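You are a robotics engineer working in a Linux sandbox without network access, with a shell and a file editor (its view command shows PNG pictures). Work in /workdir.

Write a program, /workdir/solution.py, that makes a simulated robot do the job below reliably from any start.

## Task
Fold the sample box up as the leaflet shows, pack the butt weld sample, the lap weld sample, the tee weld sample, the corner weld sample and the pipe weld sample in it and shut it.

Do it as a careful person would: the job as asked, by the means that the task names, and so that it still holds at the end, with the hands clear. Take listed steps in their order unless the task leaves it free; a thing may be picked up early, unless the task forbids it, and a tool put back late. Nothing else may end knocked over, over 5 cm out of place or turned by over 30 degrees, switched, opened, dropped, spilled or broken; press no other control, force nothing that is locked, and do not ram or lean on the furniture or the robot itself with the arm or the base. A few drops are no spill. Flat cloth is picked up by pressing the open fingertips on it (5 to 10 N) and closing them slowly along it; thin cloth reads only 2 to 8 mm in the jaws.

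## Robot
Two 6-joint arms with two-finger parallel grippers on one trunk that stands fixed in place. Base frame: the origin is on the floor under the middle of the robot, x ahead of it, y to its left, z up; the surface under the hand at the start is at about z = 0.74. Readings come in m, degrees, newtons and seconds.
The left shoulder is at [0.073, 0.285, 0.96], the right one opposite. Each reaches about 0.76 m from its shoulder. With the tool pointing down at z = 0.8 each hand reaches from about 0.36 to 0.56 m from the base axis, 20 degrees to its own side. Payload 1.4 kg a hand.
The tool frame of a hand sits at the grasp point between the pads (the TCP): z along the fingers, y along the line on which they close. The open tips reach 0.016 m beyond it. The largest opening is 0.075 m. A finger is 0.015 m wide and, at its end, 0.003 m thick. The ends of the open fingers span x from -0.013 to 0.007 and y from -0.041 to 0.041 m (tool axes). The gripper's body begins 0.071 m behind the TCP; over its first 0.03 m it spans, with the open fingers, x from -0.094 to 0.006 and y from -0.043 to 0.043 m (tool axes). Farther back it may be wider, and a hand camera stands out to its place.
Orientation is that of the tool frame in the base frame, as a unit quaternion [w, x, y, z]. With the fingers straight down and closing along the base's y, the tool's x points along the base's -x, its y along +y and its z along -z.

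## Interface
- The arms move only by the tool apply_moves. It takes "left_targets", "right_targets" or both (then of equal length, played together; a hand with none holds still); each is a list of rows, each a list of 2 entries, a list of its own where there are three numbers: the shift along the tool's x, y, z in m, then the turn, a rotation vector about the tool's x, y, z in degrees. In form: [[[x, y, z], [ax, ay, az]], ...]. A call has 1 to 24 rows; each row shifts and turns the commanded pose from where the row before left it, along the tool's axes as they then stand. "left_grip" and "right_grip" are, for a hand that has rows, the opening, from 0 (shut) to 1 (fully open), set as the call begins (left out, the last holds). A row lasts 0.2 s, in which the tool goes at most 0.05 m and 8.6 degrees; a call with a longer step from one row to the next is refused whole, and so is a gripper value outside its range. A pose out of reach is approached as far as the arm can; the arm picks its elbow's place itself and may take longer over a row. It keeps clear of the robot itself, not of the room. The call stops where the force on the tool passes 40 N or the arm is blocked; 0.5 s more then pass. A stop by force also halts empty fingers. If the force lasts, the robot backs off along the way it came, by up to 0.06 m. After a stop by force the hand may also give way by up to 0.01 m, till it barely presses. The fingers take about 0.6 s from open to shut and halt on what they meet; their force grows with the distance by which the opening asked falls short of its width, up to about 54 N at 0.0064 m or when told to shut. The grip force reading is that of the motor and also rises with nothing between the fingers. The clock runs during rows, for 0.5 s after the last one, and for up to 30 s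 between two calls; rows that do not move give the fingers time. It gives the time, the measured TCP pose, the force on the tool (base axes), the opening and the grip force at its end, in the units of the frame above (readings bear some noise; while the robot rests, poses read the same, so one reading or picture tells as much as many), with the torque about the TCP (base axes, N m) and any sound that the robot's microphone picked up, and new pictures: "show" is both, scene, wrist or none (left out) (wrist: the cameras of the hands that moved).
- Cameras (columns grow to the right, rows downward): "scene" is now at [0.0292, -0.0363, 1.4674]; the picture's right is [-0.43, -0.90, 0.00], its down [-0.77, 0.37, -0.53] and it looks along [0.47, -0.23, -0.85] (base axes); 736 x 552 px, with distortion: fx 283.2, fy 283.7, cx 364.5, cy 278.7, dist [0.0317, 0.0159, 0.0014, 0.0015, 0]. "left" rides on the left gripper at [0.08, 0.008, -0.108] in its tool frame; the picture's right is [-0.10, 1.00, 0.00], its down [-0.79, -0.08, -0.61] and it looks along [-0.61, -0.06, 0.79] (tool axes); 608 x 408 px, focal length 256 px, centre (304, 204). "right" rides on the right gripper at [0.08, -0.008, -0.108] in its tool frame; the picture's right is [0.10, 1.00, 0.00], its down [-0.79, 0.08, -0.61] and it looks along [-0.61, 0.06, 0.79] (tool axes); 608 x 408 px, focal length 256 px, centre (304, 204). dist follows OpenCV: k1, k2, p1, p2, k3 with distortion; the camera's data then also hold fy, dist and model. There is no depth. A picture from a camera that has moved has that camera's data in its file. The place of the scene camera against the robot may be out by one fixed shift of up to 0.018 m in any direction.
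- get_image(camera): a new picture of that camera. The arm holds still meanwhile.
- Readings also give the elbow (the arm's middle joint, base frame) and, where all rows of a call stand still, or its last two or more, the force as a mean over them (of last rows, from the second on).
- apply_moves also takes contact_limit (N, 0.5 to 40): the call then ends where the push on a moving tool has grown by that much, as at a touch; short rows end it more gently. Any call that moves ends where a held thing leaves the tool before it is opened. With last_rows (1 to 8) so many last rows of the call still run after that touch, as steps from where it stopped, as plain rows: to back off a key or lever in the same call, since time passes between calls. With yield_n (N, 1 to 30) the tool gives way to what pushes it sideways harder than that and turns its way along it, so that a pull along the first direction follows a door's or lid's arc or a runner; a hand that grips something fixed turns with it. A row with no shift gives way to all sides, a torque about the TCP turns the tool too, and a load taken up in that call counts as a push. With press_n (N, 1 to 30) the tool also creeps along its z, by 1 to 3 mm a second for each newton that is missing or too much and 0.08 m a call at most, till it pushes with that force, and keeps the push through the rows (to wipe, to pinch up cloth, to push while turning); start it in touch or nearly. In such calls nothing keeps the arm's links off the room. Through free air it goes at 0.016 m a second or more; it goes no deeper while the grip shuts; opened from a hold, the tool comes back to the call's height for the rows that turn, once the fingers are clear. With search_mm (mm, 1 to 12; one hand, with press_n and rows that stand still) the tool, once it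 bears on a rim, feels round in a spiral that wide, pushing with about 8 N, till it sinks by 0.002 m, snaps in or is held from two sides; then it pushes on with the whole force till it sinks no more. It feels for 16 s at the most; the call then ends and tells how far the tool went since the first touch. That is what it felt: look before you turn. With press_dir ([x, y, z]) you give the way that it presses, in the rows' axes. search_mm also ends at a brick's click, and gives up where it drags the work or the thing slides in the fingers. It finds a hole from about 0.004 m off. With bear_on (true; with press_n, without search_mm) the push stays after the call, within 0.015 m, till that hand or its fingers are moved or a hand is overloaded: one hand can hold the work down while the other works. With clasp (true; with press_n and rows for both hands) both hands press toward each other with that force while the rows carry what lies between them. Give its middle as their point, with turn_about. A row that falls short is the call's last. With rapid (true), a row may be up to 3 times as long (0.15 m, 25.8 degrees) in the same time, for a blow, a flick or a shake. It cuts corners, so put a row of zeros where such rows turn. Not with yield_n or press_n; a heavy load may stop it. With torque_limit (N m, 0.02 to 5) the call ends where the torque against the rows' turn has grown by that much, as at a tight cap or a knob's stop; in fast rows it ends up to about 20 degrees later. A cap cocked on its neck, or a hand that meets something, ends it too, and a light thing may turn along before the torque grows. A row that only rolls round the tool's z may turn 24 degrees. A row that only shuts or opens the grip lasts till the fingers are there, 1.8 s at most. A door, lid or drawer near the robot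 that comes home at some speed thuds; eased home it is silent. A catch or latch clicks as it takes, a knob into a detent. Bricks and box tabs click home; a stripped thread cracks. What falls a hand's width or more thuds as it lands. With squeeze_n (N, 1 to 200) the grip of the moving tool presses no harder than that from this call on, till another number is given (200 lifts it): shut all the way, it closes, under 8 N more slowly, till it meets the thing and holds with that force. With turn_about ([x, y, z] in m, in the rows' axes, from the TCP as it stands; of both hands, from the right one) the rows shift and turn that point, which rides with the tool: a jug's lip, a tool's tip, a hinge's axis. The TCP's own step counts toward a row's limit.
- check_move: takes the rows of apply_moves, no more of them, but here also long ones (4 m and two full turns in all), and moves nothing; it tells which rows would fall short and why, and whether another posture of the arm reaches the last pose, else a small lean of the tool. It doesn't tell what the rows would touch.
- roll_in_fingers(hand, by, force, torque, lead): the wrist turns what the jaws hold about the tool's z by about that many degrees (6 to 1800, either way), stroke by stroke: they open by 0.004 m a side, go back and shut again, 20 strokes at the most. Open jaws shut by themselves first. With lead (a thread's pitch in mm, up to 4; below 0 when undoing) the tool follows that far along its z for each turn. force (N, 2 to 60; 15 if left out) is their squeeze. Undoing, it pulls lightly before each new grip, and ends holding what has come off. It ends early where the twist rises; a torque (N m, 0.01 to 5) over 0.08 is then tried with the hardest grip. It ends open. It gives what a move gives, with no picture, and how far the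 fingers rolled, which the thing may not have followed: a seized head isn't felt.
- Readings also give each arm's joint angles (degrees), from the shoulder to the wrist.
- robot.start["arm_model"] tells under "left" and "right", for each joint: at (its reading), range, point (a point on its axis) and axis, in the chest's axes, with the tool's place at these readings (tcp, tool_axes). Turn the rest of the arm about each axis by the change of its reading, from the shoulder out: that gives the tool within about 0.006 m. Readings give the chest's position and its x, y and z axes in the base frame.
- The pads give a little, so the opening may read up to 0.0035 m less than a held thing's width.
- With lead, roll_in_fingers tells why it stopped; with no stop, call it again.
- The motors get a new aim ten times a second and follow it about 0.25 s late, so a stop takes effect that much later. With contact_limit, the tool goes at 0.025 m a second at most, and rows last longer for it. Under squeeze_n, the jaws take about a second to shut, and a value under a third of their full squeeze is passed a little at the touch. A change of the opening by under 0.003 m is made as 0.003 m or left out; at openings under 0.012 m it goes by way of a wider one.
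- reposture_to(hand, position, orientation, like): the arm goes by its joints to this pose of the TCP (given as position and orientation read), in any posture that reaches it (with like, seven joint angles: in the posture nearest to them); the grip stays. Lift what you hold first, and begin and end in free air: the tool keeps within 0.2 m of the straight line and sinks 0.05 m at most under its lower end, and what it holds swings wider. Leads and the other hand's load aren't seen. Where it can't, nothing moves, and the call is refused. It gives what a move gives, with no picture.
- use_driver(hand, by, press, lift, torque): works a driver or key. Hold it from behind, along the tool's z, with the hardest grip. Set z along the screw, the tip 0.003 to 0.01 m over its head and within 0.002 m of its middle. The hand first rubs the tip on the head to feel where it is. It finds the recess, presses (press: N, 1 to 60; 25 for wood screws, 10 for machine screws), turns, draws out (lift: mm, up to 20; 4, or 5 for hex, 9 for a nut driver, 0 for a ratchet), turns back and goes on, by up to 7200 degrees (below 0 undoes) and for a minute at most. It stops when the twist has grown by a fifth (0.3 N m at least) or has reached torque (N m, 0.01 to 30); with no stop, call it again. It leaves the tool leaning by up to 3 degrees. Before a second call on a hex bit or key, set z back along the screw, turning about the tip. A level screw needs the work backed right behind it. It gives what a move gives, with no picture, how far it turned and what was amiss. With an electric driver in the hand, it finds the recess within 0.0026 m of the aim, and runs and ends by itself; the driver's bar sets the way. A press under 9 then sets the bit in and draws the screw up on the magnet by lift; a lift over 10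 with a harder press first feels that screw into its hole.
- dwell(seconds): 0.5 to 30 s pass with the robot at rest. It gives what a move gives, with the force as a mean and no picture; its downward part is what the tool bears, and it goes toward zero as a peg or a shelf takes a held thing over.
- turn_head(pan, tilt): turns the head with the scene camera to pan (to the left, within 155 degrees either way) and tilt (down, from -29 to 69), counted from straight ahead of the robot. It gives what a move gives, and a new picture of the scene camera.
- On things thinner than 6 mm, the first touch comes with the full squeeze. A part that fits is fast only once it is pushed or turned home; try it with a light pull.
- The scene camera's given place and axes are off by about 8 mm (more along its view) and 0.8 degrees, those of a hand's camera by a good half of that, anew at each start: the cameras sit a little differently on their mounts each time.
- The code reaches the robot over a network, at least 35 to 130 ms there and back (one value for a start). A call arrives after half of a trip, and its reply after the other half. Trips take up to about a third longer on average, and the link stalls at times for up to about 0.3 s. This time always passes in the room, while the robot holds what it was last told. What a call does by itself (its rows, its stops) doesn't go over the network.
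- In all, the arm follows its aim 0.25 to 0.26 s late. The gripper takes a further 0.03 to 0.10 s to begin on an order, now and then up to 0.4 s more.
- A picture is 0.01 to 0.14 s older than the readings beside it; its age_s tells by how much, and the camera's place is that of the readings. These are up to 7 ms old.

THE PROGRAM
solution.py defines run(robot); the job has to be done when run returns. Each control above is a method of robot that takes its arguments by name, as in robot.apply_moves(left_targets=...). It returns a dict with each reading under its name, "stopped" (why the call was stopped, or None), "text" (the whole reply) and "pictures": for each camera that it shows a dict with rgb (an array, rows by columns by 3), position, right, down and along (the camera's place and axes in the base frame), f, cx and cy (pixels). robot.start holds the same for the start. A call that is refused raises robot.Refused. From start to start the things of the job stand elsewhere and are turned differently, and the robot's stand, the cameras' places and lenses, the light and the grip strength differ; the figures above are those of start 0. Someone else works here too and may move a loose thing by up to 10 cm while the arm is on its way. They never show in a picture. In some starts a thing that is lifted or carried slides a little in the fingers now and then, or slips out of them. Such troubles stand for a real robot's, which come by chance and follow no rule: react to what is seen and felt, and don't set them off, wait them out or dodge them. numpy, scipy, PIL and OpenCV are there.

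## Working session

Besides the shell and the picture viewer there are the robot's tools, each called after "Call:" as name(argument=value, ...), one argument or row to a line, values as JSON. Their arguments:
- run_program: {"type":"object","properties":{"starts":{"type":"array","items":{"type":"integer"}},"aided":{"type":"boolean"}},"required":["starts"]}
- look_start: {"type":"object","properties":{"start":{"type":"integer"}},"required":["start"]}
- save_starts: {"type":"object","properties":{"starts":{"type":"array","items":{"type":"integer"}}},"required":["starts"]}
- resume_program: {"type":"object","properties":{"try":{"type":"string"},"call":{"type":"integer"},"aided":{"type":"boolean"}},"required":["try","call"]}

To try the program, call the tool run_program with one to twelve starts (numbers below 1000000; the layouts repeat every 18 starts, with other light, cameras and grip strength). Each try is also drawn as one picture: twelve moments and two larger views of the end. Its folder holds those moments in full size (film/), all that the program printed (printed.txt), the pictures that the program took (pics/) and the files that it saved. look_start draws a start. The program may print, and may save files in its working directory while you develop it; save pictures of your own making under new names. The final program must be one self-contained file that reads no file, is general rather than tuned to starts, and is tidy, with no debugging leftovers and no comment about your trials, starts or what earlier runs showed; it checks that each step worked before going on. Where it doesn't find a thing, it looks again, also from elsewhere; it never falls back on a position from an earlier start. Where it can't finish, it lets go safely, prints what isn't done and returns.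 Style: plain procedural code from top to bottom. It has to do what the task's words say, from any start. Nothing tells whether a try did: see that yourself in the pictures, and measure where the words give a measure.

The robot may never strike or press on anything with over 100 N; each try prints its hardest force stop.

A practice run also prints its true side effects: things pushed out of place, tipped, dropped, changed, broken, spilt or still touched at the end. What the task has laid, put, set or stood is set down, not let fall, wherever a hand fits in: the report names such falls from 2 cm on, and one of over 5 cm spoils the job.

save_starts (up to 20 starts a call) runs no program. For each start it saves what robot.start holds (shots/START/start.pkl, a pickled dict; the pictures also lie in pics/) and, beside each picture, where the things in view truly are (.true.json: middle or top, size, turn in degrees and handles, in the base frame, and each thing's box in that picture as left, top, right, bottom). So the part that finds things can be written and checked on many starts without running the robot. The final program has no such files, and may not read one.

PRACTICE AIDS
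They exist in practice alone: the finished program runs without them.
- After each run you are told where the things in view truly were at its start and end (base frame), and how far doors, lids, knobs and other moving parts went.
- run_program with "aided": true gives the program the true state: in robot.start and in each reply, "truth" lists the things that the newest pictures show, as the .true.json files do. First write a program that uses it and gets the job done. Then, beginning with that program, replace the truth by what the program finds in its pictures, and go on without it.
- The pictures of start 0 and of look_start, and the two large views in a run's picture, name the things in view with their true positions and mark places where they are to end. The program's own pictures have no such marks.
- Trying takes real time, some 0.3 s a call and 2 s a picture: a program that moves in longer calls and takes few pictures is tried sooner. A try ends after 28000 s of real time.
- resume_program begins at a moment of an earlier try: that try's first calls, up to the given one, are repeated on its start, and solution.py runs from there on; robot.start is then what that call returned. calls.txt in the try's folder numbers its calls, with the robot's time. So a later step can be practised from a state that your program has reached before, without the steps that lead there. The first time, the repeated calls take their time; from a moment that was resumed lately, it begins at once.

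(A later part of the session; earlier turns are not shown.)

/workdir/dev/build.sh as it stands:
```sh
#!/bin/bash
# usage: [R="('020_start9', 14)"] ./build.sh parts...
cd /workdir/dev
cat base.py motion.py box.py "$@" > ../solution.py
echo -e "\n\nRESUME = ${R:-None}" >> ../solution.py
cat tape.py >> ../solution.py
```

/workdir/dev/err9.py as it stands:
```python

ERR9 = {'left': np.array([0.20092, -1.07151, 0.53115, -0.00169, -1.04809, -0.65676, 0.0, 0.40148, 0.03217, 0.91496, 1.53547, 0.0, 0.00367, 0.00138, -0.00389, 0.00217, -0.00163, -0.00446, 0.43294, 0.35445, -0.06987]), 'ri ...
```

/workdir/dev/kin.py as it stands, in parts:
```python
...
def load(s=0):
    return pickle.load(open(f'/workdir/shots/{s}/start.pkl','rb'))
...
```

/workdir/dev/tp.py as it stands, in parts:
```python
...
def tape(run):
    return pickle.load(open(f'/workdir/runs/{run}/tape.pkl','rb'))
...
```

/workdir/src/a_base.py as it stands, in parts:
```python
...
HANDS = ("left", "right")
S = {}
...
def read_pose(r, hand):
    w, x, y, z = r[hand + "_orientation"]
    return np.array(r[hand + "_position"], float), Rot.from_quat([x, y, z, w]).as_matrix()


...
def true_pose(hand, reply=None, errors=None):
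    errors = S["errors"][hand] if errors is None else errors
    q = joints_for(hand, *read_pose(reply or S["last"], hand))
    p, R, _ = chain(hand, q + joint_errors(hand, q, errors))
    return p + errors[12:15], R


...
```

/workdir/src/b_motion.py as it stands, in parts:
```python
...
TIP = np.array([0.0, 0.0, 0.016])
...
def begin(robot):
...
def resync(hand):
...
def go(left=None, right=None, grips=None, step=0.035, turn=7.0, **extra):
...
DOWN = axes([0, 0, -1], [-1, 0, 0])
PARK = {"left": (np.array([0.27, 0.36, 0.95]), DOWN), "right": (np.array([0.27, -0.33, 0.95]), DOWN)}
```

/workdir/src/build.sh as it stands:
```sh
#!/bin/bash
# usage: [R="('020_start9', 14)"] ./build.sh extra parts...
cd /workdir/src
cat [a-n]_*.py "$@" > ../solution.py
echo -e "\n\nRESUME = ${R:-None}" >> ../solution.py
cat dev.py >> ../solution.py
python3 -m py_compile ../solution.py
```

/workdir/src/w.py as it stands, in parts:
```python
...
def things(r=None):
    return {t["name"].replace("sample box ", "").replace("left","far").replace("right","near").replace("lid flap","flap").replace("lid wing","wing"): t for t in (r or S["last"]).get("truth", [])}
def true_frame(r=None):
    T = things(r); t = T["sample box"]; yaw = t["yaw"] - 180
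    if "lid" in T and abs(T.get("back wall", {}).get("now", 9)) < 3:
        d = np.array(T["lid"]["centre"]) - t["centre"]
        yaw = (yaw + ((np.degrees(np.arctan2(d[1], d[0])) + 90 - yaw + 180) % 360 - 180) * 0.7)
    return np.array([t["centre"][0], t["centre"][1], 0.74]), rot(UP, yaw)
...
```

View /workdir/runs/050_start9/film.png

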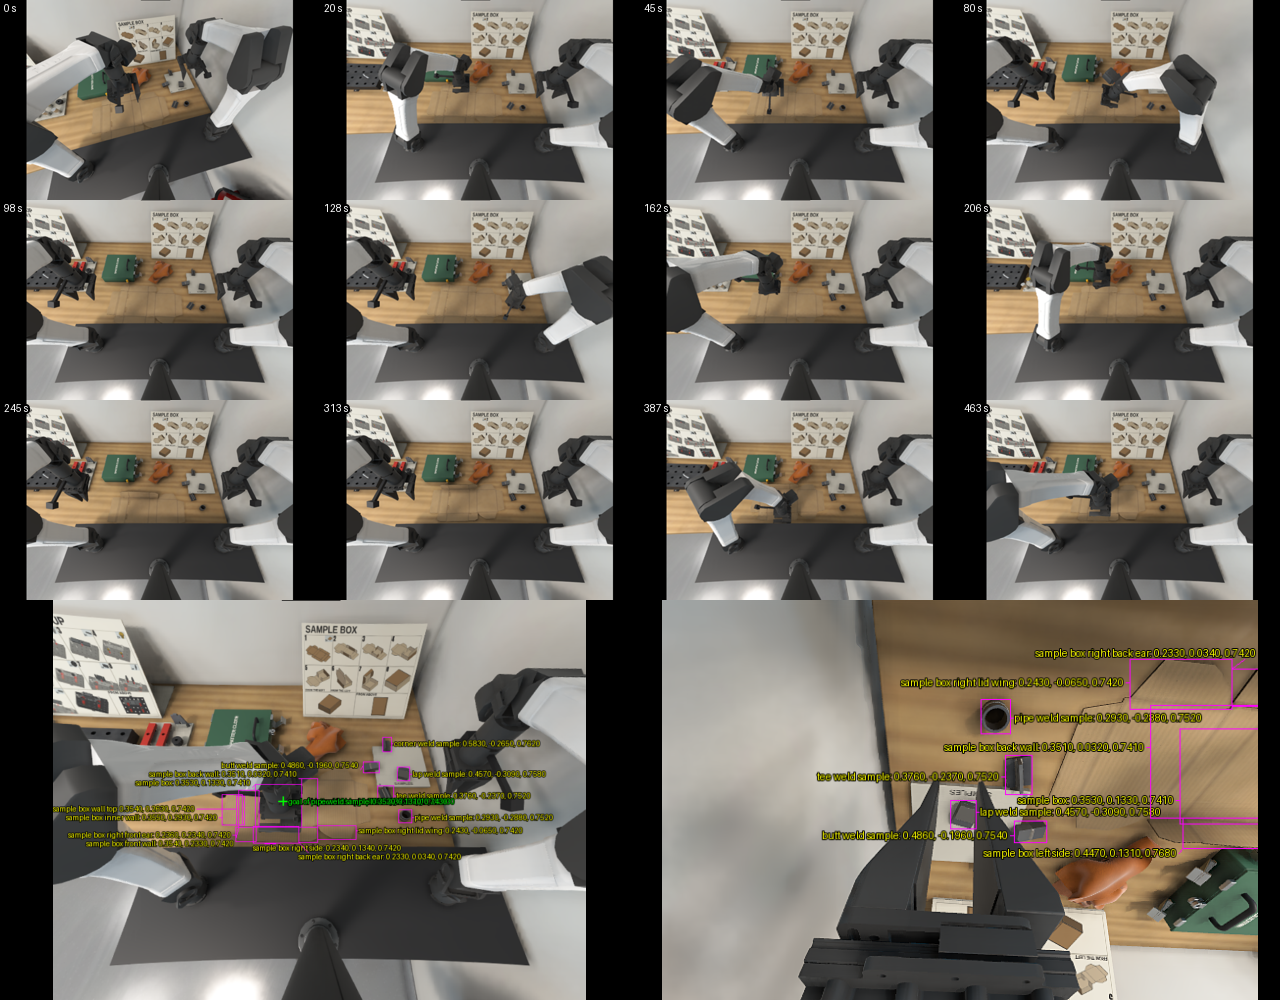

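```bash
cd /workdir/src; cat > ../dev/dump.py <<'EOF'
import sys,pickle
sys.path.insert(0,'/workdir/src')
exec(open('/workdir/src/w.py').read())
run=sys.argv[1]; a,b=map(int,sys.argv[2:4]); hands=sys.argv[4] if len(sys.argv)>4 else 'l'
st,calls=tape(run)
S.update(pickle.load(open(f'/workdir/runs/{run}/cal.pkl','rb')))
fr=None
for i,(n,r) in enumerate(calls):
    if not isinstance(r,dict): print(i+1,n,r[:100]); continue
    T=things(r) if r.get('truth') else {}
    if 'sample box' in T: fr=true_frame(r)
    if a<=i+1<=b and 'left_position' in r:
        S['last']=r
        out=f"{i+1} {n[:5]} t={r['time_s']:.1f}"
        for h in HANDS:
            if h[0] in hands:
                p,R=true_pose(h,r); o,B=fr
                w=r[h+'_width']
                out+=f" | {h[0]} tip={np.round(B.T@(p+R@TIP-o)*1000,1)} z={np.round(B.T@R[:,2],2)} w={1000*w:.1f} g={r[h+'_finger_force']:.0f} F={np.round(B.T@r[h+'_wrist_force'],0)}"
        if 'sample box' in T: out+=f" box={np.round(1000*fr[0][:2])}"
        print(out)
EOF
python3 ../dev/dump.py 050_start9 47 160
```

```text
47 apply t=141.9 | l tip=[ -3.1  18.2 150.8] z=[-0.01 -0.01 -1.  ] w=6.1 g=0 F=[-1.  0. -1.] box=[332. 153.]
48 apply t=143.3 | l tip=[-13.2  20.5  17.8] z=[-0.04  0.   -1.  ] w=0.0 g=9 F=[-0. -0. -1.] box=[332. 153.]
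49 apply t=144.5 | l tip=[-4.2 17.   4.6] z=[-0.01 -0.01 -1.  ] w=0.0 g=8 F=[ 1. -0.  3.] box=[332. 153.]
50 apply t=145.7 | l tip=[-4.  17.9  4. ] z=[-0.01 -0.   -1.  ] w=0.0 g=8 F=[0. 1. 7.] box=[332. 153.]
51 apply t=147.2 | l tip=[-5.6 15.2  4.9] z=[ 0.03  0.02 -1.  ] w=0.0 g=8 F=[2. 2. 4.] box=[329. 149.]
52 apply t=148.4 | l tip=[-6.9 15.2  5.2] z=[ 0.03  0.02 -1.  ] w=0.0 g=9 F=[2. 2. 6.] box=[328. 148.]
53 apply t=149.6 | l tip=[-10.4  11.7   4.9] z=[ 0.01  0.01 -1.  ] w=0.0 g=9 F=[2. 2. 5.] box=[327. 148.]
54 apply t=150.8 | l tip=[-10.8  11.5   4.8] z=[ 0.01  0.01 -1.  ] w=0.0 g=8 F=[4. 2. 8.] box=[327. 148.]
55 apply t=152.0 | l tip=[-11.2  12.7   4.7] z=[ 0.01  0.01 -1.  ] w=0.0 g=8 F=[4. 4. 9.] box=[327. 147.]
56 apply t=153.4 | l tip=[-6.2 10.8  8.9] z=[ 0.03 -0.   -1.  ] w=0.0 g=8 F=[ 1.  0. -1.] box=[326. 147.]
57 apply t=154.8 | l tip=[ -0.9  10.  131.2] z=[ 0.04 -0.01 -1.  ] w=0.0 g=8 F=[-0.  0. -0.] box=[326. 147.]
58 apply t=158.4 | l tip=[ -8.6  13.7 133.7] z=[ 0.01  0.   -1.  ] w=0.0 g=8 F=[0. 0. 0.] box=[326. 147.]
59 apply t=162.4 | l tip=[-10.2  41.9 152.9] z=[ 0.01  0.   -1.  ] w=0.0 g=8 F=[ 2. -0.  0.] box=[326. 147.]
60 apply t=166.2 | l tip=[ -0.9  22.7 150.5] z=[ 0.    0.01 -1.  ] w=0.0 g=9 F=[ 0. -0.  0.] box=[326. 147.]
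61 apply t=167.6 | l tip=[-11.3  25.2  17.9] z=[-0.04  0.02 -1.  ] w=0.0 g=9 F=[-0. -0. -0.] box=[326. 147.]
62 apply t=168.8 | l tip=[-3.1 21.7  4.5] z=[-0.  0. -1.] w=0.0 g=9 F=[1. 0. 4.] box=[326. 147.]
63 apply t=169.9 | l tip=[-3.  22.2  4.3] z=[-0.    0.01 -1.  ] w=0.0 g=8 F=[ 1. -0.  9.] box=[326. 147.]
64 apply t=171.3 | l tip=[-4.  19.7  5. ] z=[ 0.03  0.03 -1.  ] w=0.0 g=9 F=[3. 3. 6.] box=[326. 147.]
65 apply t=172.6 | l tip=[-4.7 20.   5. ] z=[ 0.03  0.03 -1.  ] w=0.0 g=8 F=[2. 2. 6.] box=[325. 146.]
66 apply t=173.8 | l tip=[-7.9 17.5  5.1] z=[ 0.02  0.02 -1.  ] w=0.0 g=9 F=[3. 3. 6.] box=[325. 146.]
67 apply t=175.0 | l tip=[-10.3  13.9   4.9] z=[ 0.    0.01 -1.  ] w=0.0 g=8 F=[2. 1. 6.] box=[324. 146.]
68 apply t=176.2 | l tip=[-10.2  13.8   4.9] z=[ 0.    0.01 -1.  ] w=0.0 g=9 F=[3. 1. 8.] box=[324. 146.]
69 apply t=177.5 | l tip=[-10.7  14.    7. ] z=[ 0.01  0.01 -1.  ] w=0.0 g=8 F=[ 1.  0. -1.] box=[322. 145.]
70 apply t=178.9 | l tip=[  2.9  11.5 131.2] z=[ 0.04 -0.   -1.  ] w=0.0 g=8 F=[ 1. -0.  0.] box=[322. 145.]
71 apply t=182.7 | l tip=[ -4.9  15.3 133.4] z=[ 0.01  0.01 -1.  ] w=0.0 g=8 F=[ 1. -0. -1.] box=[322. 145.]
72 apply t=186.7 | l tip=[ -7.   45.2 152.5] z=[ 0.01  0.01 -1.  ] w=0.0 g=9 F=[ 1. -0.  1.] box=[322. 145.]
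73 apply t=189.7 | l tip=[112.8   2.8  85.9] z=[-0.03 -0.01 -1.  ] w=74.8 g=0 F=[-3.  1.  0.] box=[322. 145.]
74 apply t=192.0 | l tip=[112.8   3.3  10. ] z=[-0.04 -0.   -1.  ] w=74.8 g=0 F=[-0. -0.  1.] box=[322. 145.]
75 apply t=193.6 | l tip=[114.2   2.9   2.4] z=[-0.04 -0.   -1.  ] w=74.8 g=0 F=[ 0. -1.  6.] box=[322. 145.]
76 apply t=195.8 | l tip=[113.    2.4   0.7] z=[-0.04 -0.01 -1.  ] w=74.8 g=0 F=[ 1. -1. 22.] box=[322. 145.]
77 apply t=197.5 | l tip=[111.4   0.4   1.8] z=[-0.03 -0.01 -1.  ] w=72.4 g=14 F=[ 3. -0. 16.] box=[322. 145.]
78 apply t=199.3 | l tip=[90.1  3.8 20.2] z=[ 0.65  0.01 -0.76] w=54.1 g=0 F=[-3.  1. 20.] box=[323. 145.]
79 apply t=200.9 | l tip=[101.6   4.   32. ] z=[ 0.69  0.01 -0.73] w=74.8 g=0 F=[-2.  1.  2.] box=[324. 145.]
80 apply t=203.5 | l tip=[112.8   3.8 123. ] z=[ 0. -0. -1.] w=75.1 g=0 F=[-2.  0.  0.] box=[324. 145.]
81 apply t=205.8 | l tip=[113.4   3.9  86.2] z=[-0.04 -0.01 -1.  ] w=75.1 g=0 F=[-0.  0.  0.] box=[324. 145.]
82 apply t=208.1 | l tip=[113.8   1.7  11.6] z=[-0.03 -0.01 -1.  ] w=75.1 g=0 F=[ 0. -0.  1.] box=[324. 145.]
83 apply t=209.6 | l tip=[113.9   1.1   2.7] z=[-0.03 -0.01 -1.  ] w=74.8 g=0 F=[-0.  1.  5.] box=[324. 145.]
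84 apply t=211.8 | l tip=[113.2   1.3   0.9] z=[-0.04 -0.01 -1.  ] w=74.8 g=0 F=[ 1. -0. 22.] box=[324. 145.]
85 apply t=213.6 | l tip=[111.3  -0.3   1.9] z=[-0.03 -0.01 -1.  ] w=71.1 g=12 F=[ 2. -1. 14.] box=[324. 145.]
86 apply t=215.4 | l tip=[95.5  4.2 21. ] z=[ 0.66  0.01 -0.75] w=57.8 g=3 F=[ 2.  1. 18.] box=[323. 145.]
87 apply t=217.0 | l tip=[111.6   4.8  32.2] z=[ 0.69  0.01 -0.72] w=74.5 g=0 F=[0. 1. 0.] box=[319. 144.]
88 apply t=219.6 | l tip=[120.3   3.9 122.2] z=[ 0.01 -0.   -1.  ] w=74.5 g=0 F=[-2.  1. -1.] box=[319. 144.]
89 apply t=221.8 | l tip=[112.4   5.3  85. ] z=[-0.04 -0.   -1.  ] w=74.5 g=0 F=[-1.  0.  0.] box=[319. 144.]
90 apply t=224.1 | l tip=[108.8   2.2  11.1] z=[-0.04 -0.   -1.  ] w=74.5 g=0 F=[0. 1. 1.] box=[317. 144.]
91 apply t=225.7 | l tip=[108.8   1.9   2.6] z=[-0.04 -0.   -1.  ] w=74.5 g=0 F=[1. 1. 5.] box=[317. 144.]
92 apply t=227.8 | l tip=[108.    1.3   0.9] z=[-0.04 -0.01 -1.  ] w=74.5 g=0 F=[ 3.  1. 22.] box=[317. 144.]
93 apply t=230.1 | l tip=[103.    1.7   2.2] z=[-0.04 -0.01 -1.  ] w=60.5 g=5 F=[ 1. -1. 16.] box=[318. 144.]
94 apply t=233.2 | l tip=[77.4  4.4  8.3] z=[ 0.65 -0.   -0.76] w=12.2 g=3 F=[ 2. -1. 11.] box=[318. 144.]
95 apply t=234.5 | l tip=[85.8  3.2 13.8] z=[ 0.64 -0.   -0.77] w=2.0 g=50 F=[-0.  0.  3.] box=[317. 144.]
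96 apply t=235.9 | l tip=[94.2  3.1 14.9] z=[ 0.65 -0.01 -0.76] w=22.1 g=1 F=[1. 1. 1.] box=[310. 143.]
97 apply t=237.5 | l tip=[89.   5.5 71.5] z=[ 0.65 -0.   -0.76] w=22.1 g=0 F=[ 1. -1. -1.] box=[284. 141.]
98 apply t=241.5 | l tip=[-33.3 222.3 197.5] z=[-0.01  0.03 -1.  ] w=22.1 g=0 F=[-1. -0. -1.] box=[284. 141.]
99 apply t=242.9 | l tip=[-35.9 220.4 198.7] z=[-0.02  0.02 -1.  ] w=22.1 g=0 F=[-1. -0. -1.] box=[284. 141.]
100 apply t=243.8 | l tip=[-35.9 220.4 198.8] z=[-0.02  0.02 -1.  ] w=22.1 g=0 F=[-1.  0. -1.] box=[284. 141.]
101 apply t=244.8 | l tip=[-35.8 220.4 198.8] z=[-0.02  0.02 -1.  ] w=22.1 g=0 F=[-2. -0. -0.] box=[284. 141.]
103 apply t=249.5 | l tip=[-17.7  54.6 150. ] z=[-0.02  0.03 -1.  ] w=22.1 g=0 F=[-1.  1.  0.] box=[284. 141.]
104 apply t=254.4 | l tip=[ -2.7  26.6 149.9] z=[-0.02  0.02 -1.  ] w=0.0 g=15 F=[-1.  0. -0.] box=[284. 141.]
105 apply t=255.8 | l tip=[-16.8  33.3  16.3] z=[-0.06  0.04 -1.  ] w=0.0 g=15 F=[-1.  0. -1.] box=[284. 141.]
106 apply t=256.9 | l tip=[-7.5 29.8  4.5] z=[-0.03  0.03 -1.  ] w=0.0 g=14 F=[0. 0. 5.] box=[284. 141.]
107 apply t=258.1 | l tip=[-7.2 30.2  4.4] z=[-0.03  0.03 -1.  ] w=0.0 g=15 F=[ 0. -0. 10.] box=[284. 141.]
108 apply t=260.1 | l tip=[-2.4 31.3  5. ] z=[-0.1   0.04 -0.99] w=0.0 g=15 F=[-4.  1.  7.] box=[303. 139.]
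109 apply t=261.4 | l tip=[ 2.3 30.   4.8] z=[-0.03  0.03 -1.  ] w=0.0 g=15 F=[-2.  0.  3.] box=[320. 136.]
110 apply t=262.8 | l tip=[ 4.4 29.5  4.8] z=[-0.01  0.02 -1.  ] w=0.0 g=14 F=[-2.  1.  3.] box=[322. 135.]
111 apply t=263.9 | l tip=[ 3.9 29.1  4.8] z=[-0.01  0.02 -1.  ] w=0.0 g=14 F=[-1.  0.  2.] box=[322. 135.]
112 apply t=265.1 | l tip=[ 3.3 29.1  4.6] z=[-0.01  0.02 -1.  ] w=0.0 g=15 F=[ 1. -1.  6.] box=[322. 135.]
113 apply t=266.3 | l tip=[-6.4 37.4  6.7] z=[-0.02  0.02 -1.  ] w=0.0 g=15 F=[ 1. -1. -1.] box=[321. 135.]
114 apply t=267.7 | l tip=[ 14.1  20.4 129.7] z=[ 0.02  0.   -1.  ] w=0.0 g=16 F=[ 0. -0.  0.] box=[321. 135.]
115 apply t=271.1 | l tip=[  5.8  23.6 132.5] z=[-0.01  0.02 -1.  ] w=0.0 g=14 F=[-0.  0. -1.] box=[321. 135.]
116 apply t=275.1 | l tip=[  4.9  54.7 151.4] z=[-0.01  0.02 -1.  ] w=0.0 g=15 F=[ 2. -1.  0.] box=[321. 135.]
117 apply t=277.9 | l tip=[89.2 12.5 93.4] z=[-0.05  0.02 -1.  ] w=60.5 g=0 F=[-3.  1. -0.] box=[321. 135.]
118 apply t=280.1 | l tip=[95.5 13.6 13.5] z=[-0.05  0.02 -1.  ] w=60.5 g=0 F=[ 1. -1.  1.] box=[321. 135.]
119 apply t=281.8 | l tip=[96.  12.2 12.2] z=[-0.06  0.03 -1.  ] w=2.4 g=32 F=[ 2. -0.  1.] box=[309. 134.]
120 apply t=284.8 | l tip=[88.7 15.9 13.3] z=[ 0.83  0.03 -0.56] w=2.7 g=50 F=[-1. -1.  6.] box=[309. 130.]
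121 dwell t=289.4 | l tip=[88.8 16.4 12.2] z=[ 0.83  0.03 -0.55] w=2.0 g=50 F=[-1. -1.  3.] box=[309. 130.]
122 apply t=292.2 | l tip=[95.8 14.8 13.9] z=[-0.04  0.03 -1.  ] w=2.0 g=49 F=[-2.  1.  0.] box=[314. 132.]
123 apply t=293.7 | l tip=[96.1 14.8 14.5] z=[-0.08  0.02 -1.  ] w=2.0 g=50 F=[-2.  1. -0.] box=[352. 140.]
124 apply t=295.1 | l tip=[96.1 14.6 14.3] z=[-0.08  0.02 -1.  ] w=34.0 g=0 F=[-2.  1.  1.] box=[352. 140.]
125 apply t=296.7 | l tip=[103.2  12.   99. ] z=[-0.08  0.02 -1.  ] w=34.0 g=0 F=[-1. -0. -0.] box=[352. 140.]
126 apply t=299.9 | l tip=[-118.7    8.8   86.2] z=[ 0.02  0.03 -1.  ] w=74.8 g=0 F=[ 1. -1. -1.] box=[352. 140.]
127 apply t=302.1 | l tip=[-118.9   15.5   11.3] z=[ 0.02  0.03 -1.  ] w=74.8 g=0 F=[-0.  0.  1.] box=[352. 140.]
128 apply t=302.9 | l tip=[-118.7   15.5   11.2] z=[ 0.02  0.03 -1.  ] w=74.8 g=0 F=[0. 0. 1.] box=[352. 140.]
129 apply t=304.3 | l tip=[-118.5   16.6   10.5] z=[ 0.02  0.04 -1.  ] w=74.8 g=0 F=[-1.  0.  2.] box=[352. 140.]
130 apply t=305.9 | l tip=[-116.2   13.2   75.5] z=[ 0.02  0.03 -1.  ] w=74.8 g=0 F=[ 0.  0. -1.] box=[352. 140.]
131 apply t=309.4 | l tip=[-80.2 221.2 199.2] z=[ 0.  0. -1.] w=74.8 g=0 F=[-1. -0. -1.] box=[352. 140.]
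132 apply t=310.8 | l tip=[-81.9 220.5 199.3] z=[-0. -0. -1.] w=74.8 g=0 F=[-3. -1. -1.] box=[352. 140.]
133 apply t=311.8 | l tip=[-81.8 220.5 199.4] z=[-0. -0. -1.] w=74.8 g=0 F=[-1.  0. -1.] box=[352. 140.]
134 apply t=312.8 | l tip=[-81.8 220.5 199.5] z=[-0. -0. -1.] w=74.8 g=0 F=[-1. -1. -0.] box=[352. 140.]
136 apply t=317.5 | l tip=[ -2.5  48.1 155.4] z=[-0.01 -0.   -1.  ] w=74.8 g=0 F=[-0.  0. -0.] box=[352. 140.]
137 apply t=320.1 | l tip=[-113.1    2.3   90.5] z=[ 0.03  0.   -1.  ] w=74.8 g=0 F=[ 1. -1. -1.] box=[352. 140.]
138 apply t=322.3 | l tip=[-111.2    6.3   14.6] z=[ 0.03  0.01 -1.  ] w=74.8 g=0 F=[ 0. -0.  1.] box=[352. 140.]
139 apply t=323.9 | l tip=[-111.6    7.6    4.1] z=[ 0.03  0.02 -1.  ] w=74.8 g=0 F=[-1.  0.  4.] box=[352. 140.]
140 apply t=326.1 | l tip=[-112.8    7.4    5. ] z=[-0.03  0.01 -1.  ] w=74.5 g=0 F=[-6. -3. 25.] box=[352. 140.]
141 apply t=328.0 | l tip=[-111.8    4.5    5.2] z=[-0.01 -0.01 -1.  ] w=49.3 g=0 F=[2. 1. 8.] box=[352. 140.]
142 apply t=330.1 | l tip=[-89.1   5.6  12.3] z=[-0.63 -0.3  -0.72] w=14.6 g=0 F=[-3. -0.  9.] box=[351. 139.]
143 apply t=331.7 | l tip=[-103.3    3.4   36.2] z=[-0.66 -0.32 -0.68] w=74.8 g=0 F=[-1. -0.  1.] box=[355. 138.]
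144 apply t=334.2 | l tip=[-114.7    2.9  127.8] z=[ 0. -0. -1.] w=75.1 g=0 F=[ 1. -1.  2.] box=[355. 138.]
145 apply t=336.4 | l tip=[-111.3    4.6   88.8] z=[ 0.03  0.01 -1.  ] w=75.1 g=0 F=[1. 0. 1.] box=[355. 138.]
146 apply t=338.6 | l tip=[-112.1    5.1   14. ] z=[ 0.03  0.01 -1.  ] w=75.1 g=0 F=[ 0. -0. -0.] box=[355. 138.]
147 apply t=340.2 | l tip=[-112.3    5.7    4.1] z=[ 0.03  0.01 -1.  ] w=74.8 g=0 F=[-1. -1.  5.] box=[355. 138.]
148 apply t=342.4 | l tip=[-112.8    6.5    4.6] z=[-0.02  0.01 -1.  ] w=74.5 g=0 F=[-6. -2. 25.] box=[355. 138.]
149 apply t=344.3 | l tip=[-109.3    3.1    4.9] z=[-0.01 -0.01 -1.  ] w=47.9 g=3 F=[ 1. -0.  8.] box=[354. 138.]
150 apply t=346.2 | l tip=[-87.6   4.5  12.9] z=[-0.63 -0.29 -0.72] w=17.3 g=0 F=[-3.  0. 10.] box=[352. 138.]
151 apply t=347.8 | l tip=[-106.5    2.6   36.5] z=[-0.67 -0.31 -0.67] w=74.8 g=0 F=[1. 0. 1.] box=[355. 138.]
152 apply t=350.4 | l tip=[-110.1    2.5  127.2] z=[ 0. -0. -1.] w=74.8 g=0 F=[ 1. -1. -0.] box=[355. 138.]
153 apply t=352.5 | l tip=[-111.     4.    88.7] z=[ 0.03  0.01 -1.  ] w=74.8 g=0 F=[1. 0. 1.] box=[355. 138.]
154 apply t=354.8 | l tip=[-112.     5.9   14. ] z=[ 0.03  0.01 -1.  ] w=74.8 g=0 F=[0. 0. 1.] box=[355. 138.]
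155 apply t=356.4 | l tip=[-112.9    6.4    3.8] z=[ 0.03  0.01 -1.  ] w=74.8 g=0 F=[-1.  1.  4.] box=[355. 138.]
156 apply t=358.5 | l tip=[-112.9    7.1    4.9] z=[-0.03  0.02 -1.  ] w=74.5 g=0 F=[-5. -2. 24.] box=[355. 138.]
157 apply t=360.3 | l tip=[-108.5    4.6    5. ] z=[-0.01 -0.01 -1.  ] w=50.7 g=1 F=[-0.  0.  8.] box=[353. 137.]
158 apply t=362.3 | l tip=[-86.7   4.8  12.8] z=[-0.62 -0.3  -0.72] w=16.0 g=0 F=[-2.  0.  9.] box=[352. 137.]
159 apply t=363.9 | l tip=[-104.3    3.8   36.4] z=[-0.67 -0.31 -0.68] w=74.5 g=0 F=[ 2. -0.  1.] box=[354. 137.]
160 apply t=366.5 | l tip=[-110.     3.2  127.3] z=[-0. -0. -1.] w=74.5 g=0 F=[ 0. -1.  0.] box=[354. 137.]
```

```bash
cd /workdir/src; cat > /tmp/a.py <<'EOF'
exec(open('/workdir/src/w.py').read())
st,calls=tape('050_start9')
for i in (95,128):
    print(calls[i-1][1]['text'][:1500]); print([k for k in calls[i-1][1]]); print()
EOF
python3 /tmp/a.py; cat ../dev/motion.py | head -120; grep -rl "reposture" ../dev ../runs/*/solution.py 2>/dev/null | head; ls ../runs/050_start9
```

```text
time_s: 234.5
left_position: [0.389, 0.1441, 0.766]
left_orientation: [0.241, 0.675, 0.652, 0.248]
left_wrist_force: [-0.3, 0.5, 2.8]
left_torque: [-0.13, 0.11, -0.01]
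left_width: 0.002
left_finger_force: 50.0
left_joint angles: [42.2, 31.3, 0.0, 139.0, -22.6, 115.8, -57.4]
left_elbow: [0.176, 0.194, 1.186]
right_position: [0.2631, -0.334, 0.9599]
right_orientation: [-0.029, -0.011, 1.0, -0.001]
right_wrist_force: [-0.5, 0.1, 0.0]
right_torque: [-0.02, 0.0, 0.03]
right_width: 0.0
right_finger_force: 28.0
right_joint angles: [-7.3, -1.8, 0.0, 111.6, 73.4, 90.5, -8.6]
right_elbow: [0.0721, -0.3011, 1.2239]
left joints allow a turn about the tool's z of: [60.0, -180.0]
chest position: [-0.0002, -0.0, 0.9601]
chest axes: [[1.0, 0.0, 0.0], [0.0, 1.0, 0.0], [0.0, 0.0, 1.0]]
head pan, tilt: [0.0, 65.1]
stopped in row 2 (left hand): the held thing left the tool; the commanded pose is now the measured one
['stopped', 'text', 'time_s', 'left_position', 'left_orientation', 'left_wrist_force', 'left_torque', 'left_width', 'left_finger_force', 'left_joint angles', 'left_elbow', 'right_position', 'right_orientation', 'right_wrist_force', 'right_torque', 'right_width', 'right_finger_force', 'right_joint angles', 'right_elbow', "left joints allow a turn about the tool's z of", 'chest position', 'chest axes', 'head pan, tilt', 'stopped in row 2 (left hand)', 'truth', 'pictures']

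time_s: 302.9
left_position: [0.2285, 0.153, 0.7666]
left_orientation: [-0.013, 0.704, 0.71, 0.029]
left_wrist_force: [0.3, 0.3, 0.8]
left_torque: [0.02, -0.01, 0.0]
left_width: 0.0748
left_finger_force: 0.0
left_joint angles: [50.6, 20.6, 0.0, 136.8, 24.4, 93.1, -38.9]
left_elbow: [0.1318, 0.2129, 1.2069]
left hand out of reach, approached as far as the arm can: row 1 (row 1: the arm would meet the robot's body; short by 0.004 m and 0.0 degrees)
right_position: [0.2677, -0.3349, 0.9568]
right_orientation: [-0.027, -0.012, 1.0, -0.007]
right_wrist_force: [1.0, -0.2, -0.9]
right_torque: [0.04, -0.02, 0.03]
right_width: 0.0
right_finger_force: 29.3
right_joint angles: [-6.9, -1.0, 0.0, 111.5, 72.4, 91.2, -8.1]
right_elbow: [0.0753, -0.302, 1.2239]
left joints allow a turn about the tool's z of: [0.0, -170.0]
chest position: [-0.0001, -0.0, 0.9601]
chest axes: [[1.0, 0.0, 0.0], [0.0, 1.0, 0.0], [0.0, 0.0, 1.0]]
head pan, tilt: [0.0, 65.1]
['stopped', 'text', 'time_s', 'left_position', 'left_orientation', 'left_wrist_force', 'left_torque', 'left_width', 'left_finger_force', 'left_joint angles', 'left_elbow', 'left hand out of reach, approached as far as the arm can', 'right_position', 'right_orientation', 'right_wrist_force', 'right_torque', 'right_width', 'right_finger_force', 'right_joint angles', 'right_elbow', "left joints allow a turn about the tool's z of", 'chest position', 'chest axes', 'head pan, tilt', 'truth', 'pictures']



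STIFFNESS = np.array([1.4, 1.4, 1.4, 0.19, 0.19, 0.19])
STICTION = np.array([0.38, 1.08, 0.8, 0.6, 0.6, 0.58])
TIP = np.array([0.0, 0.0, 0.016])
NO_FORCE = np.zeros(6)


def begin(robot):
    S["robot"] = robot
    S["last"] = robot.start
    S["errors"] = {hand: np.zeros(21) for hand in HANDS}
    S["opening"] = {hand: 0.075 for hand in HANDS}
    for key in ("cmd", "aim", "lead", "balance", "bias"):
        S[key] = {}
    for hand in HANDS:
        resync(hand)


def resync(hand):
    p, R = read_pose(S["last"], hand)
    S["cmd"][hand] = (p, R)
    S["aim"][hand] = (*true_pose(hand), NO_FORCE)
    S["balance"][hand] = joints_for(hand, p, R)
    S["lead"][hand] = np.zeros(6)
    S["bias"][hand] = np.zeros(6)


def full(pose):
    return np.asarray(pose[0], float), pose[1], np.asarray(pose[2], float) if len(pose) > 2 else NO_FORCE


def between(a, b, n):
    a, b = full(a), full(b)
    turn = Rot.from_matrix(a[1].T @ b[1]).as_rotvec()
    return [(a[0] + (b[0] - a[0]) * s, a[1] @ Rot.from_rotvec(turn * s).as_matrix(), a[2] + (b[2] - a[2]) * s)
            for s in np.arange(1, n + 1) / n]


def rows_needed(a, b, step, turn):
    angle = np.degrees(Rot.from_matrix(a[1].T @ b[1]).magnitude())
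    return max(1, int(np.ceil(max(np.linalg.norm(b[0] - a[0]) / step, angle / turn))))


def body_overlap(p, R, opening):
    """How far the hand has to move ahead to keep clear of the robot's own platform."""
    half = max(opening / 2 + 0.026, 0.047)
    corners = [[x, y * side, z] for side in (-1, 1) for x, y, z in (
        (0.006, opening / 2 + 0.026, -0.055), (-0.094, opening / 2 + 0.026, -0.055), (0.006, half, -0.075), (-0.094, half, -0.075),
        (0.006, 0.047, -0.095), (-0.094, 0.047, -0.095), (0.098, 0.024, -0.092), (0.006, opening / 2, 0.016))]
    x, _, z = (p + np.array(corners) @ R.T).T
    return max(0, np.where(z < 0.875, 0.15 + np.sqrt(np.maximum(0.015 ** 2 - np.maximum(z - 0.86, 0) ** 2, 0)) - x, 0).max())


def command_for(hand, p, R, force):
    """The pose to command so that the soft, sticky joints bring the tool to p, R, pushing with force at its tip."""
    q = joints_to_read(hand, p, R)
    J = chain(hand, q)[2]
    balance = q + J.T @ force / STIFFNESS + S["bias"][hand]
    S["lead"][hand] = np.clip(S["lead"][hand] + (balance - S["balance"][hand]) / 0.12, -1, 1)
    S["balance"][hand] = balance
    p, R, _ = chain(hand, balance + STICTION * S["lead"][hand])
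    return p + [body_overlap(p, R, S["opening"][hand]), 0, 0], R


def play(tracks, grips=None, rest=2, **extra):
    """Play lists of aims, one per row, for one or both hands."""
    poses = {h: [] for h in tracks}
    for h in tracks:
        S["opening"][h] = max(S["last"][h + "_width"], 0.075 * (grips or {}).get(h, 0))
    now = dict(S["cmd"])
    for k in range(max(len(t) for t in tracks.values())):
        to = {h: command_for(h, *t[min(k, len(t) - 1)]) for h, t in tracks.items()}
        n = max(rows_needed(now[h], to[h], 0.048, 8.4) for h in tracks)
        for h in tracks:
            poses[h] += between(now[h], to[h], n)
        now.update(to)
    for h in tracks:
        poses[h] += poses[h][-1:] * rest
        S["aim"][h] = tracks[h][-1]
    n = max(len(t) for t in poses.values())
    for first in range(0, n, 24):
        args = dict(extra)
        if first + 24 < n:
            args.pop("show", None)
        for hand, track in poses.items():
            rows = []
            for p, R, _ in track[first:first + 24]:
                p0, R0 = S["cmd"][hand]
                if margin(hand, p, R) < -3 and S["robot"].n >= len(S["robot"].old):
                    raise RuntimeError(f"out of reach {hand} {p} {joints_for(hand, p, R)}")
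                rows.append([(R0.T @ (p - p0)).tolist(), np.degrees(Rot.from_matrix(R0.T @ R).as_rotvec()).tolist()])
                S["cmd"][hand] = (p, R)
            args[hand + "_targets"] = rows
            if grips and hand in grips and first == 0:
                args[hand + "_grip"] = float(grips[hand])
        S["last"] = r = S["robot"].apply_moves(**args)
        S.setdefault("log", []).append((dict(S["cmd"]), dict(S["aim"]), {k: v for k, v in r.items() if k != "pictures"}))
        if r["stopped"] or "out of reach" in r["text"]:
            print("!!", r["stopped"], [l for l in r["text"].split("\n") if "out of reach" in l])
            for hand in tracks:
                resync(hand)
            break
    return r


def go(left=None, right=None, grips=None, step=0.035, turn=7.0, **extra):
    goals = {h: [g] if isinstance(g, tuple) else g for h, g in (("left", left), ("right", right)) if g is not None}
    tracks = {h: [] for h in goals}
    now = {h: S["aim"][h] for h in goals}
    for k in range(max(len(g) for g in goals.values())):
        to = {h: full(g[min(k, len(g) - 1)]) for h, g in goals.items()}
        n = max(max(rows_needed(now[h], to[h], step, turn), int(np.linalg.norm(to[h][2][:3] - now[h][2][:3]) / 3)) for h in goals)
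        for h in goals:
            tracks[h] += between(now[h], to[h], n)
        now = to
    return play(tracks, grips, **extra)


DOWN = axes([0, 0, -1], [-1, 0, 0])
cal.pkl
calls.txt
film
film.png
pics
printed.txt
solution.py
tape.pkl
```

```bash
cd /workdir/src; cat > x3.py <<'EOF'


def run(robot):
    begin(robot)
    def show(tag):
        r = S["last"]
        print(tag, *[f"{h[0]} read-cmd={np.round(1000 * (read_pose(r, h)[0] - S['cmd'][h][0]), 1)} {np.round(np.degrees(Rot.from_matrix(read_pose(r, h)[1] @ S['cmd'][h][1].T).as_rotvec()),1)}" for h in HANDS])
    def home(tag):
        go(left=[(np.array([0.35, 0.3, 1.0]), DOWN), PARK["left"]], right=[(np.array([0.35, -0.3, 1.0]), DOWN), PARK["right"]], rest=4); show(tag)
    home("start")
    home("again")
    # out of reach, far
    p, R = S["cmd"]["left"]
    rows = [[(R.T @ [0.04, 0, 0]).tolist(), [0, 0, 0]]] * 10
    r = robot.apply_moves(left_targets=rows); print(r["text"][-600:]); print(r["left_position"], p)
    r = robot.apply_moves(left_targets=[[(R.T @ [-0.04, 0, 0]).tolist(), [0, 0, 0]]] * 5 + [[[0,0,0],[0,0,0]]]*3); print(r["left_position"], r["left_orientation"], "ideal", p + [0.2, 0, 0])
    # reposture
    q = Rot.from_matrix(R).as_quat()
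    r = robot.reposture_to(hand="left", position=p.tolist(), orientation=[q[3], q[0], q[1], q[2]]); print(r["text"][-500:]); print(r["time_s"])
    S["last"] = r; show("reposture")
    home("after reposture")
    p, R = S["cmd"]["left"]; q = Rot.from_matrix(R).as_quat()
    t = S["last"]["time_s"]
    r = robot.reposture_to(hand="left", position=p.tolist(), orientation=[q[3], q[0], q[1], q[2]]); print(r["time_s"] - t)
    S["last"] = r; show("reposture same")
    home("after reposture same")
    # stop with one hand
    p, R = S["cmd"]["left"]
    r = robot.apply_moves(left_targets=[[(R.T @ [0.02, 0, 0]).tolist(), [0, 0, 0]]] * 2, contact_limit=0.5); print(r["stopped"])
    S["last"] = r
    if r["stopped"]: resync("left")
    else: S["cmd"]["left"] = (p + [0.04, 0, 0], R)
    home("after stop of left only")
    p, R = S["cmd"]["left"]; p2, R2 = S["cmd"]["right"]
    r = robot.apply_moves(left_targets=[[(R.T @ [0.02, 0, 0]).tolist(), [0, 0, 0]]] * 2, right_targets=[[[0,0,0],[0,0,0]]]*2, contact_limit=0.5); print(r["stopped"])
    S["last"] = r
    resync("left"); resync("right")
    home("after stop of both")
    print(robot.check_move(left_targets=[[[-0.6,0,0],[0,0,0]]]))
EOF
./build.sh x3.py
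```

```text
(no output)
```

Call:
run_program(
  starts=[9],
  aided=true,
)

```text
start 9: the program ran to its end; ended at 27 s after 13 calls; force stops 0; side effects: none; picture: runs/051_start9/film.png
truly, at the start (base frame, m): sample box middle [0.332, 0.153, 0.741], turned 178.0 degrees; butt weld sample middle [0.486, -0.196, 0.754], turned 4.0 degrees; sample box inside top [0.331, 0.151, 0.743], turned 178.0 degrees; lap weld sample middle [0.457, -0.309, 0.758], turned 74.0 degrees; tee weld sample middle [0.312, -0.214, 0.752], turned -38.0 degrees; corner weld sample middle [0.583, -0.265, 0.762], turned -3.0 degrees; pipe weld sample middle [0.293, -0.288, 0.752], turned 67.0 degrees; sample box lid flap middle [0.319, -0.134, 0.741], turned to 0.0 degrees (shut 90.0, open 0.0); sample box right back ear middle [0.209, 0.058, 0.741], turned to 0.0 degrees (shut 90.0, open 0.0); sample box back wall middle [0.327, 0.052, 0.741], turned to -0.0 degrees (shut 90.0, open 0.0); sample box right lid wing middle [0.216, -0.042, 0.741], turned to 0.0 degrees (shut 90.0, open 0.0); sample box right side middle [0.214, 0.158, 0.741], turned to -0.0 degrees (shut 90.0, open 0.0); sample box lid middle [0.323, -0.043, 0.741], turned to 0.0 degrees (shut 90.0, open 0.0); sample box left back ear middle [0.445, 0.048, 0.741], turned to 0.0 degrees (shut 90.0, open 0.0); sample box left lid wing middle [0.43, -0.051, 0.741], turned to 0.0 degrees (shut 90.0, open 0.0); sample box right front ear middle [0.218, 0.258, 0.741], turned to -0.0 degrees (shut 90.0, open 0.0)
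truly, at the end (base frame, m): sample box middle [0.332, 0.153, 0.741], turned 178.0 degrees; butt weld sample middle [0.486, -0.196, 0.754], turned 4.0 degrees; sample box inside top [0.331, 0.151, 0.743], turned 178.0 degrees; lap weld sample middle [0.457, -0.309, 0.758], turned 74.0 degrees; tee weld sample middle [0.312, -0.214, 0.752], turned -38.0 degrees; corner weld sample middle [0.583, -0.265, 0.762], turned -3.0 degrees; pipe weld sample middle [0.293, -0.288, 0.752], turned 67.0 degrees; sample box inner wall middle [0.339, 0.313, 0.741], turned to -0.0 degrees (shut 90.0, open 0.0); sample box wall top middle [0.337, 0.283, 0.741], turned to -0.0 degrees (shut 90.0, open 0.0); sample box right front ear middle [0.218, 0.258, 0.741], turned to -0.0 degrees (shut 90.0, open 0.0); sample box front wall middle [0.336, 0.253, 0.741], turned to -0.0 degrees (shut 90.0, open 0.0); sample box lid flap middle [0.319, -0.134, 0.741], turned to 0.0 degrees (shut 90.0, open 0.0); sample box right side middle [0.214, 0.158, 0.741], turned to -0.0 degrees (shut 90.0, open 0.0); sample box left front ear middle [0.454, 0.247, 0.741], turned to -0.0 degrees (shut 90.0, open 0.0); stop pin middle [0.45, 0.534, 0.774], turned -90.0 degrees; locking pin middle [0.488, 0.225, 0.769], turned 0.0 degrees
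truly, parts that move: sample box lid flap turns from 90 (shut) to 0 (open) degrees: 0 at the start, 0 to 0 on the way, 0 at the end; sample box right back ear turns from 90 (shut) to 0 (open) degrees: 0 at the start, 0 to 0 on the way, 0 at the end; sample box back wall turns from 90 (shut) to 0 (open) degrees: -0 at the start, -0 to -0 on the way, -0 at the end; sample box right lid wing turns from 90 (shut) to 0 (open) degrees: 0 at the start, 0 to 0 on the way, 0 at the end; sample box right side turns from 90 (shut) to 0 (open) degrees: -0 at the start, -0 to -0 on the way, -0 at the end; sample box lid turns from 90 (shut) to 0 (open) degrees: 0 at the start, 0 to 0 on the way, 0 at the end; sample box left back ear turns from 90 (shut) to 0 (open) degrees: 0 at the start, 0 to 0 on the way, 0 at the end; sample box left lid wing turns from 90 (shut) to 0 (open) degrees: 0 at the start, 0 to 0 on the way, 0 at the end
: [0.028, 0.05, 0.016], 'yaw': 4.0, 'tilt': 14, 'foot_top_z': [0.74, 0.768]}, {'name': 'sample box inside', 'top': [0.331, 0.151, 0.743], 'size': [0.156, 0.111], 'yaw': 178.0}, {'name': 'lap weld sample', 'centre': [0.457, -0.309, 0.758], 'size': [0.036, 0.048, 0.016], 'yaw': 74.0, 'tilt': 0, 'foot_top_z': [0.75, 0.766]}, {'name': 'tee weld sample', 'centre': [0.312, -0.214, 0.752], 'size': [0.05, 0.036, 0.024], 'yaw': -38.0, 'tilt': 0, 'foot_top_z': [0.74, 0.764]}, {'name': 'corner weld sample', 'centre': [0.583, -0.265, 0.762], 'size': [0.05, 0.028, 0.024], 'yaw': -3.0, 'tilt': 0, 'foot_top_z': [0.75, 0.774]}, {'name': 'pipe weld sample', 'centre': [0.293, -0.288, 0.752], 'size': [0.034, 0.034, 0.024], 'yaw': 67.0, 'tilt': 0, 'foot_top_z': [0.74, 0.764]}, {'name': 'sample box inner wall', 'centre': [0.339, 0.313, 0.741], 'handles': [[0.339, 0.331,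 0.741]], 'moves': 'turns', 'axis': [1.0, -0.04, 0.0], 'pivot': [0.337, 0.286, 0.741], 'now': -0.0, 'shut_open': [90.0, 0.0]}, {'name': 'sample box wall top', 'centre': [0.337, 0.283, 0.741], 'moves': 'turns', 'axis': [1.0, -0.04, 0.0], 'pivot': [0.337, 0.28, 0.741], 'now': -0.0, 'shut_open': [90.0, 0.0]}, {'name': 'sample box right front ear', 'centre': [0.218, 0.258, 0.741], 'handles': [[0.223, 0.28, 0.741]], 'moves': 'turns', 'axis': [1.0, -0.04, 0.0], 'pivot': [0.216, 0.228, 0.741], 'now': -0.0, 'shut_open': [90.0, 0.0]}, {'name': 'sample box front wall', 'centre': [0.336, 0.253, 0.741], 'moves': 'turns', 'axis': [1.0, -0.04, 0.0], 'pivot': [0.335, 0.227, 0.741], 'now': -0.0, 'shut_open': [90.0, 0.0]}, {'name': 'sample box lid flap', 'centre': [0.319, -0.134, 0.741], 'handles': [[0.318, -0.149, 0.741]], 'moves': 'turns', 'axis': [-1.0, 0.04, 0.0], 'pivot': [0.32, -0.112, 0.741], 'now': 0.0, 'shut_open': [90.0, 0.0]}, {'name': 'sample box right side', 'centre': [0.214, 0.158, 0.741], 'moves': 'turns', 'axis': [0.04, 1.0, 0.0], 'pivot': [0.24, 0.157, 0.741], 'now': -0.0, 'shut_open': [90.0, 0.0]}, {'name': 'sample box left front ear', 'centre': [0.454, 0.247, 0.741], 'handles': [[0.444, 0.271, 0.741]], 'moves': 'turns', 'axis': [1.0, -0.04, 0.0], 'pivot': [0.453, 0.218, 0.741], 'now': -0.0, 'shut_open': [90.0, 0.0]}, {'name': 'stop pin', 'centre': [0.45, 0.534, 0.774], 'size': [0.025, 0.025, 0.045], 'yaw': -90.0, 'tilt': 0, 'foot_top_z': [0.752, 0.797]}, {'name': 'locking pin', 'centre': [0.488, 0.225, 0.769], 'size': [0.015, 0.015, 0.05], 'yaw': 0.0, 'tilt': 0, 'foot_top_z': [0.744, 0.794]}], 'pictures': {}}
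```

```bash
cd /workdir/src; grep -v "^left_\|^right_\|^chest\|^head" ../runs/051_start9/printed.txt | cut -c1-400
```

```text
start l read-cmd=[ 1.  -2.1  0.7] [-0.4  0.6  0.2] r read-cmd=[0.5 2.7 1.1] [ 0.6  0.6 -0.4]
again l read-cmd=[ 0.  -3.   0.7] [-0.4  0.8  0.2] r read-cmd=[ 0.1  3.2 -0.3] [ 0.5  0.6 -0.1]
!! 3 None ['left hand out of reach, approached as far as the arm can: row 6 (row 6: joint 4 at its end (1 is at the shoulder); short by 0.036 m and 0.0 degrees)']
 arm can: row 6 (row 6: joint 4 at its end (1 is at the shoulder); short by 0.036 m and 0.0 degrees)
left joints allow a turn about the tool's z of: [110.0, -130.0]
[0.4795, 0.3661, 0.9532] [0.2723 0.3643 0.9501]
[0.2774, 0.3608, 0.9494] [0.0, 0.001, 1.0, 0.004] ideal [0.4723 0.3643 0.9501]
1, 0.0, 112.5, 68.3, 90.5, -13.2]
11.6
reposture l read-cmd=[ 2.6 -2.1 -0.1] [-0.3  0.2  0.2] r read-cmd=[ 0.   3.  -0.4] [ 0.5  0.5 -0.2]
after reposture l read-cmd=[ 1.4 -2.8  0.5] [-0.4  0.9  0.1] r read-cmd=[ 0.4  3.1 -0.1] [ 0.5  1.  -0.2]
0.8000000000000007
reposture same l read-cmd=[ 1.  -2.7  0.4] [-0.4  0.9 -0. ] r read-cmd=[ 0.3  3.1 -0.1] [ 0.5  1.  -0.2]
after reposture same l read-cmd=[ 0.1 -1.8 -0.6] [-0.5  0.8  0.2] r read-cmd=[0.7 2.1 0.2] [ 0.5  1.  -0.3]
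!! 9 stopped in row 1 (left hand): the force on the tool changed by as much as was asked; the commanded pose now lies on the row's line, as far along as the tool got []
stopped in row 1 (left hand): the force on the tool changed by as much as was asked; the commanded pose now lies on the row's line, as far along as the tool got
after stop of left only l read-cmd=[0.5 2.3 1.4] [ 0.8 -0.1  0.2] r read-cmd=[1.3 3.8 1.8] [ 0.6  1.4 -0.5]
!! 11 stopped in row 1 (left hand): the force on the tool changed by as much as was asked; the commanded pose now lies on the row's line, as far along as the tool got []
stopped in row 1 (left hand): the force on the tool changed by as much as was asked; the commanded pose now lies on the row's line, as far along as the tool got
after stop of both l read-cmd=[-0.  -0.3  0. ] [ 0.1 -0.1 -0.1] r read-cmd=[-0.6 -0.   0.3] [-0.5  0.8 -0.3]
{'stopped': None, 'text': 'left hand would fall short: row 1 (row 1: joint 4 at its end (1 is at the shoulder); short by 0.391 m and 0.0 degrees; no clear posture reaches the last pose from here)', 'left hand would fall short': 'row 1 (row 1: joint 4 at its end (1 is at the shoulder); short by 0.391 m and 0.0 degrees; no clear posture reaches the last pose from here)', 'truth': [{'name': 'sample b
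```

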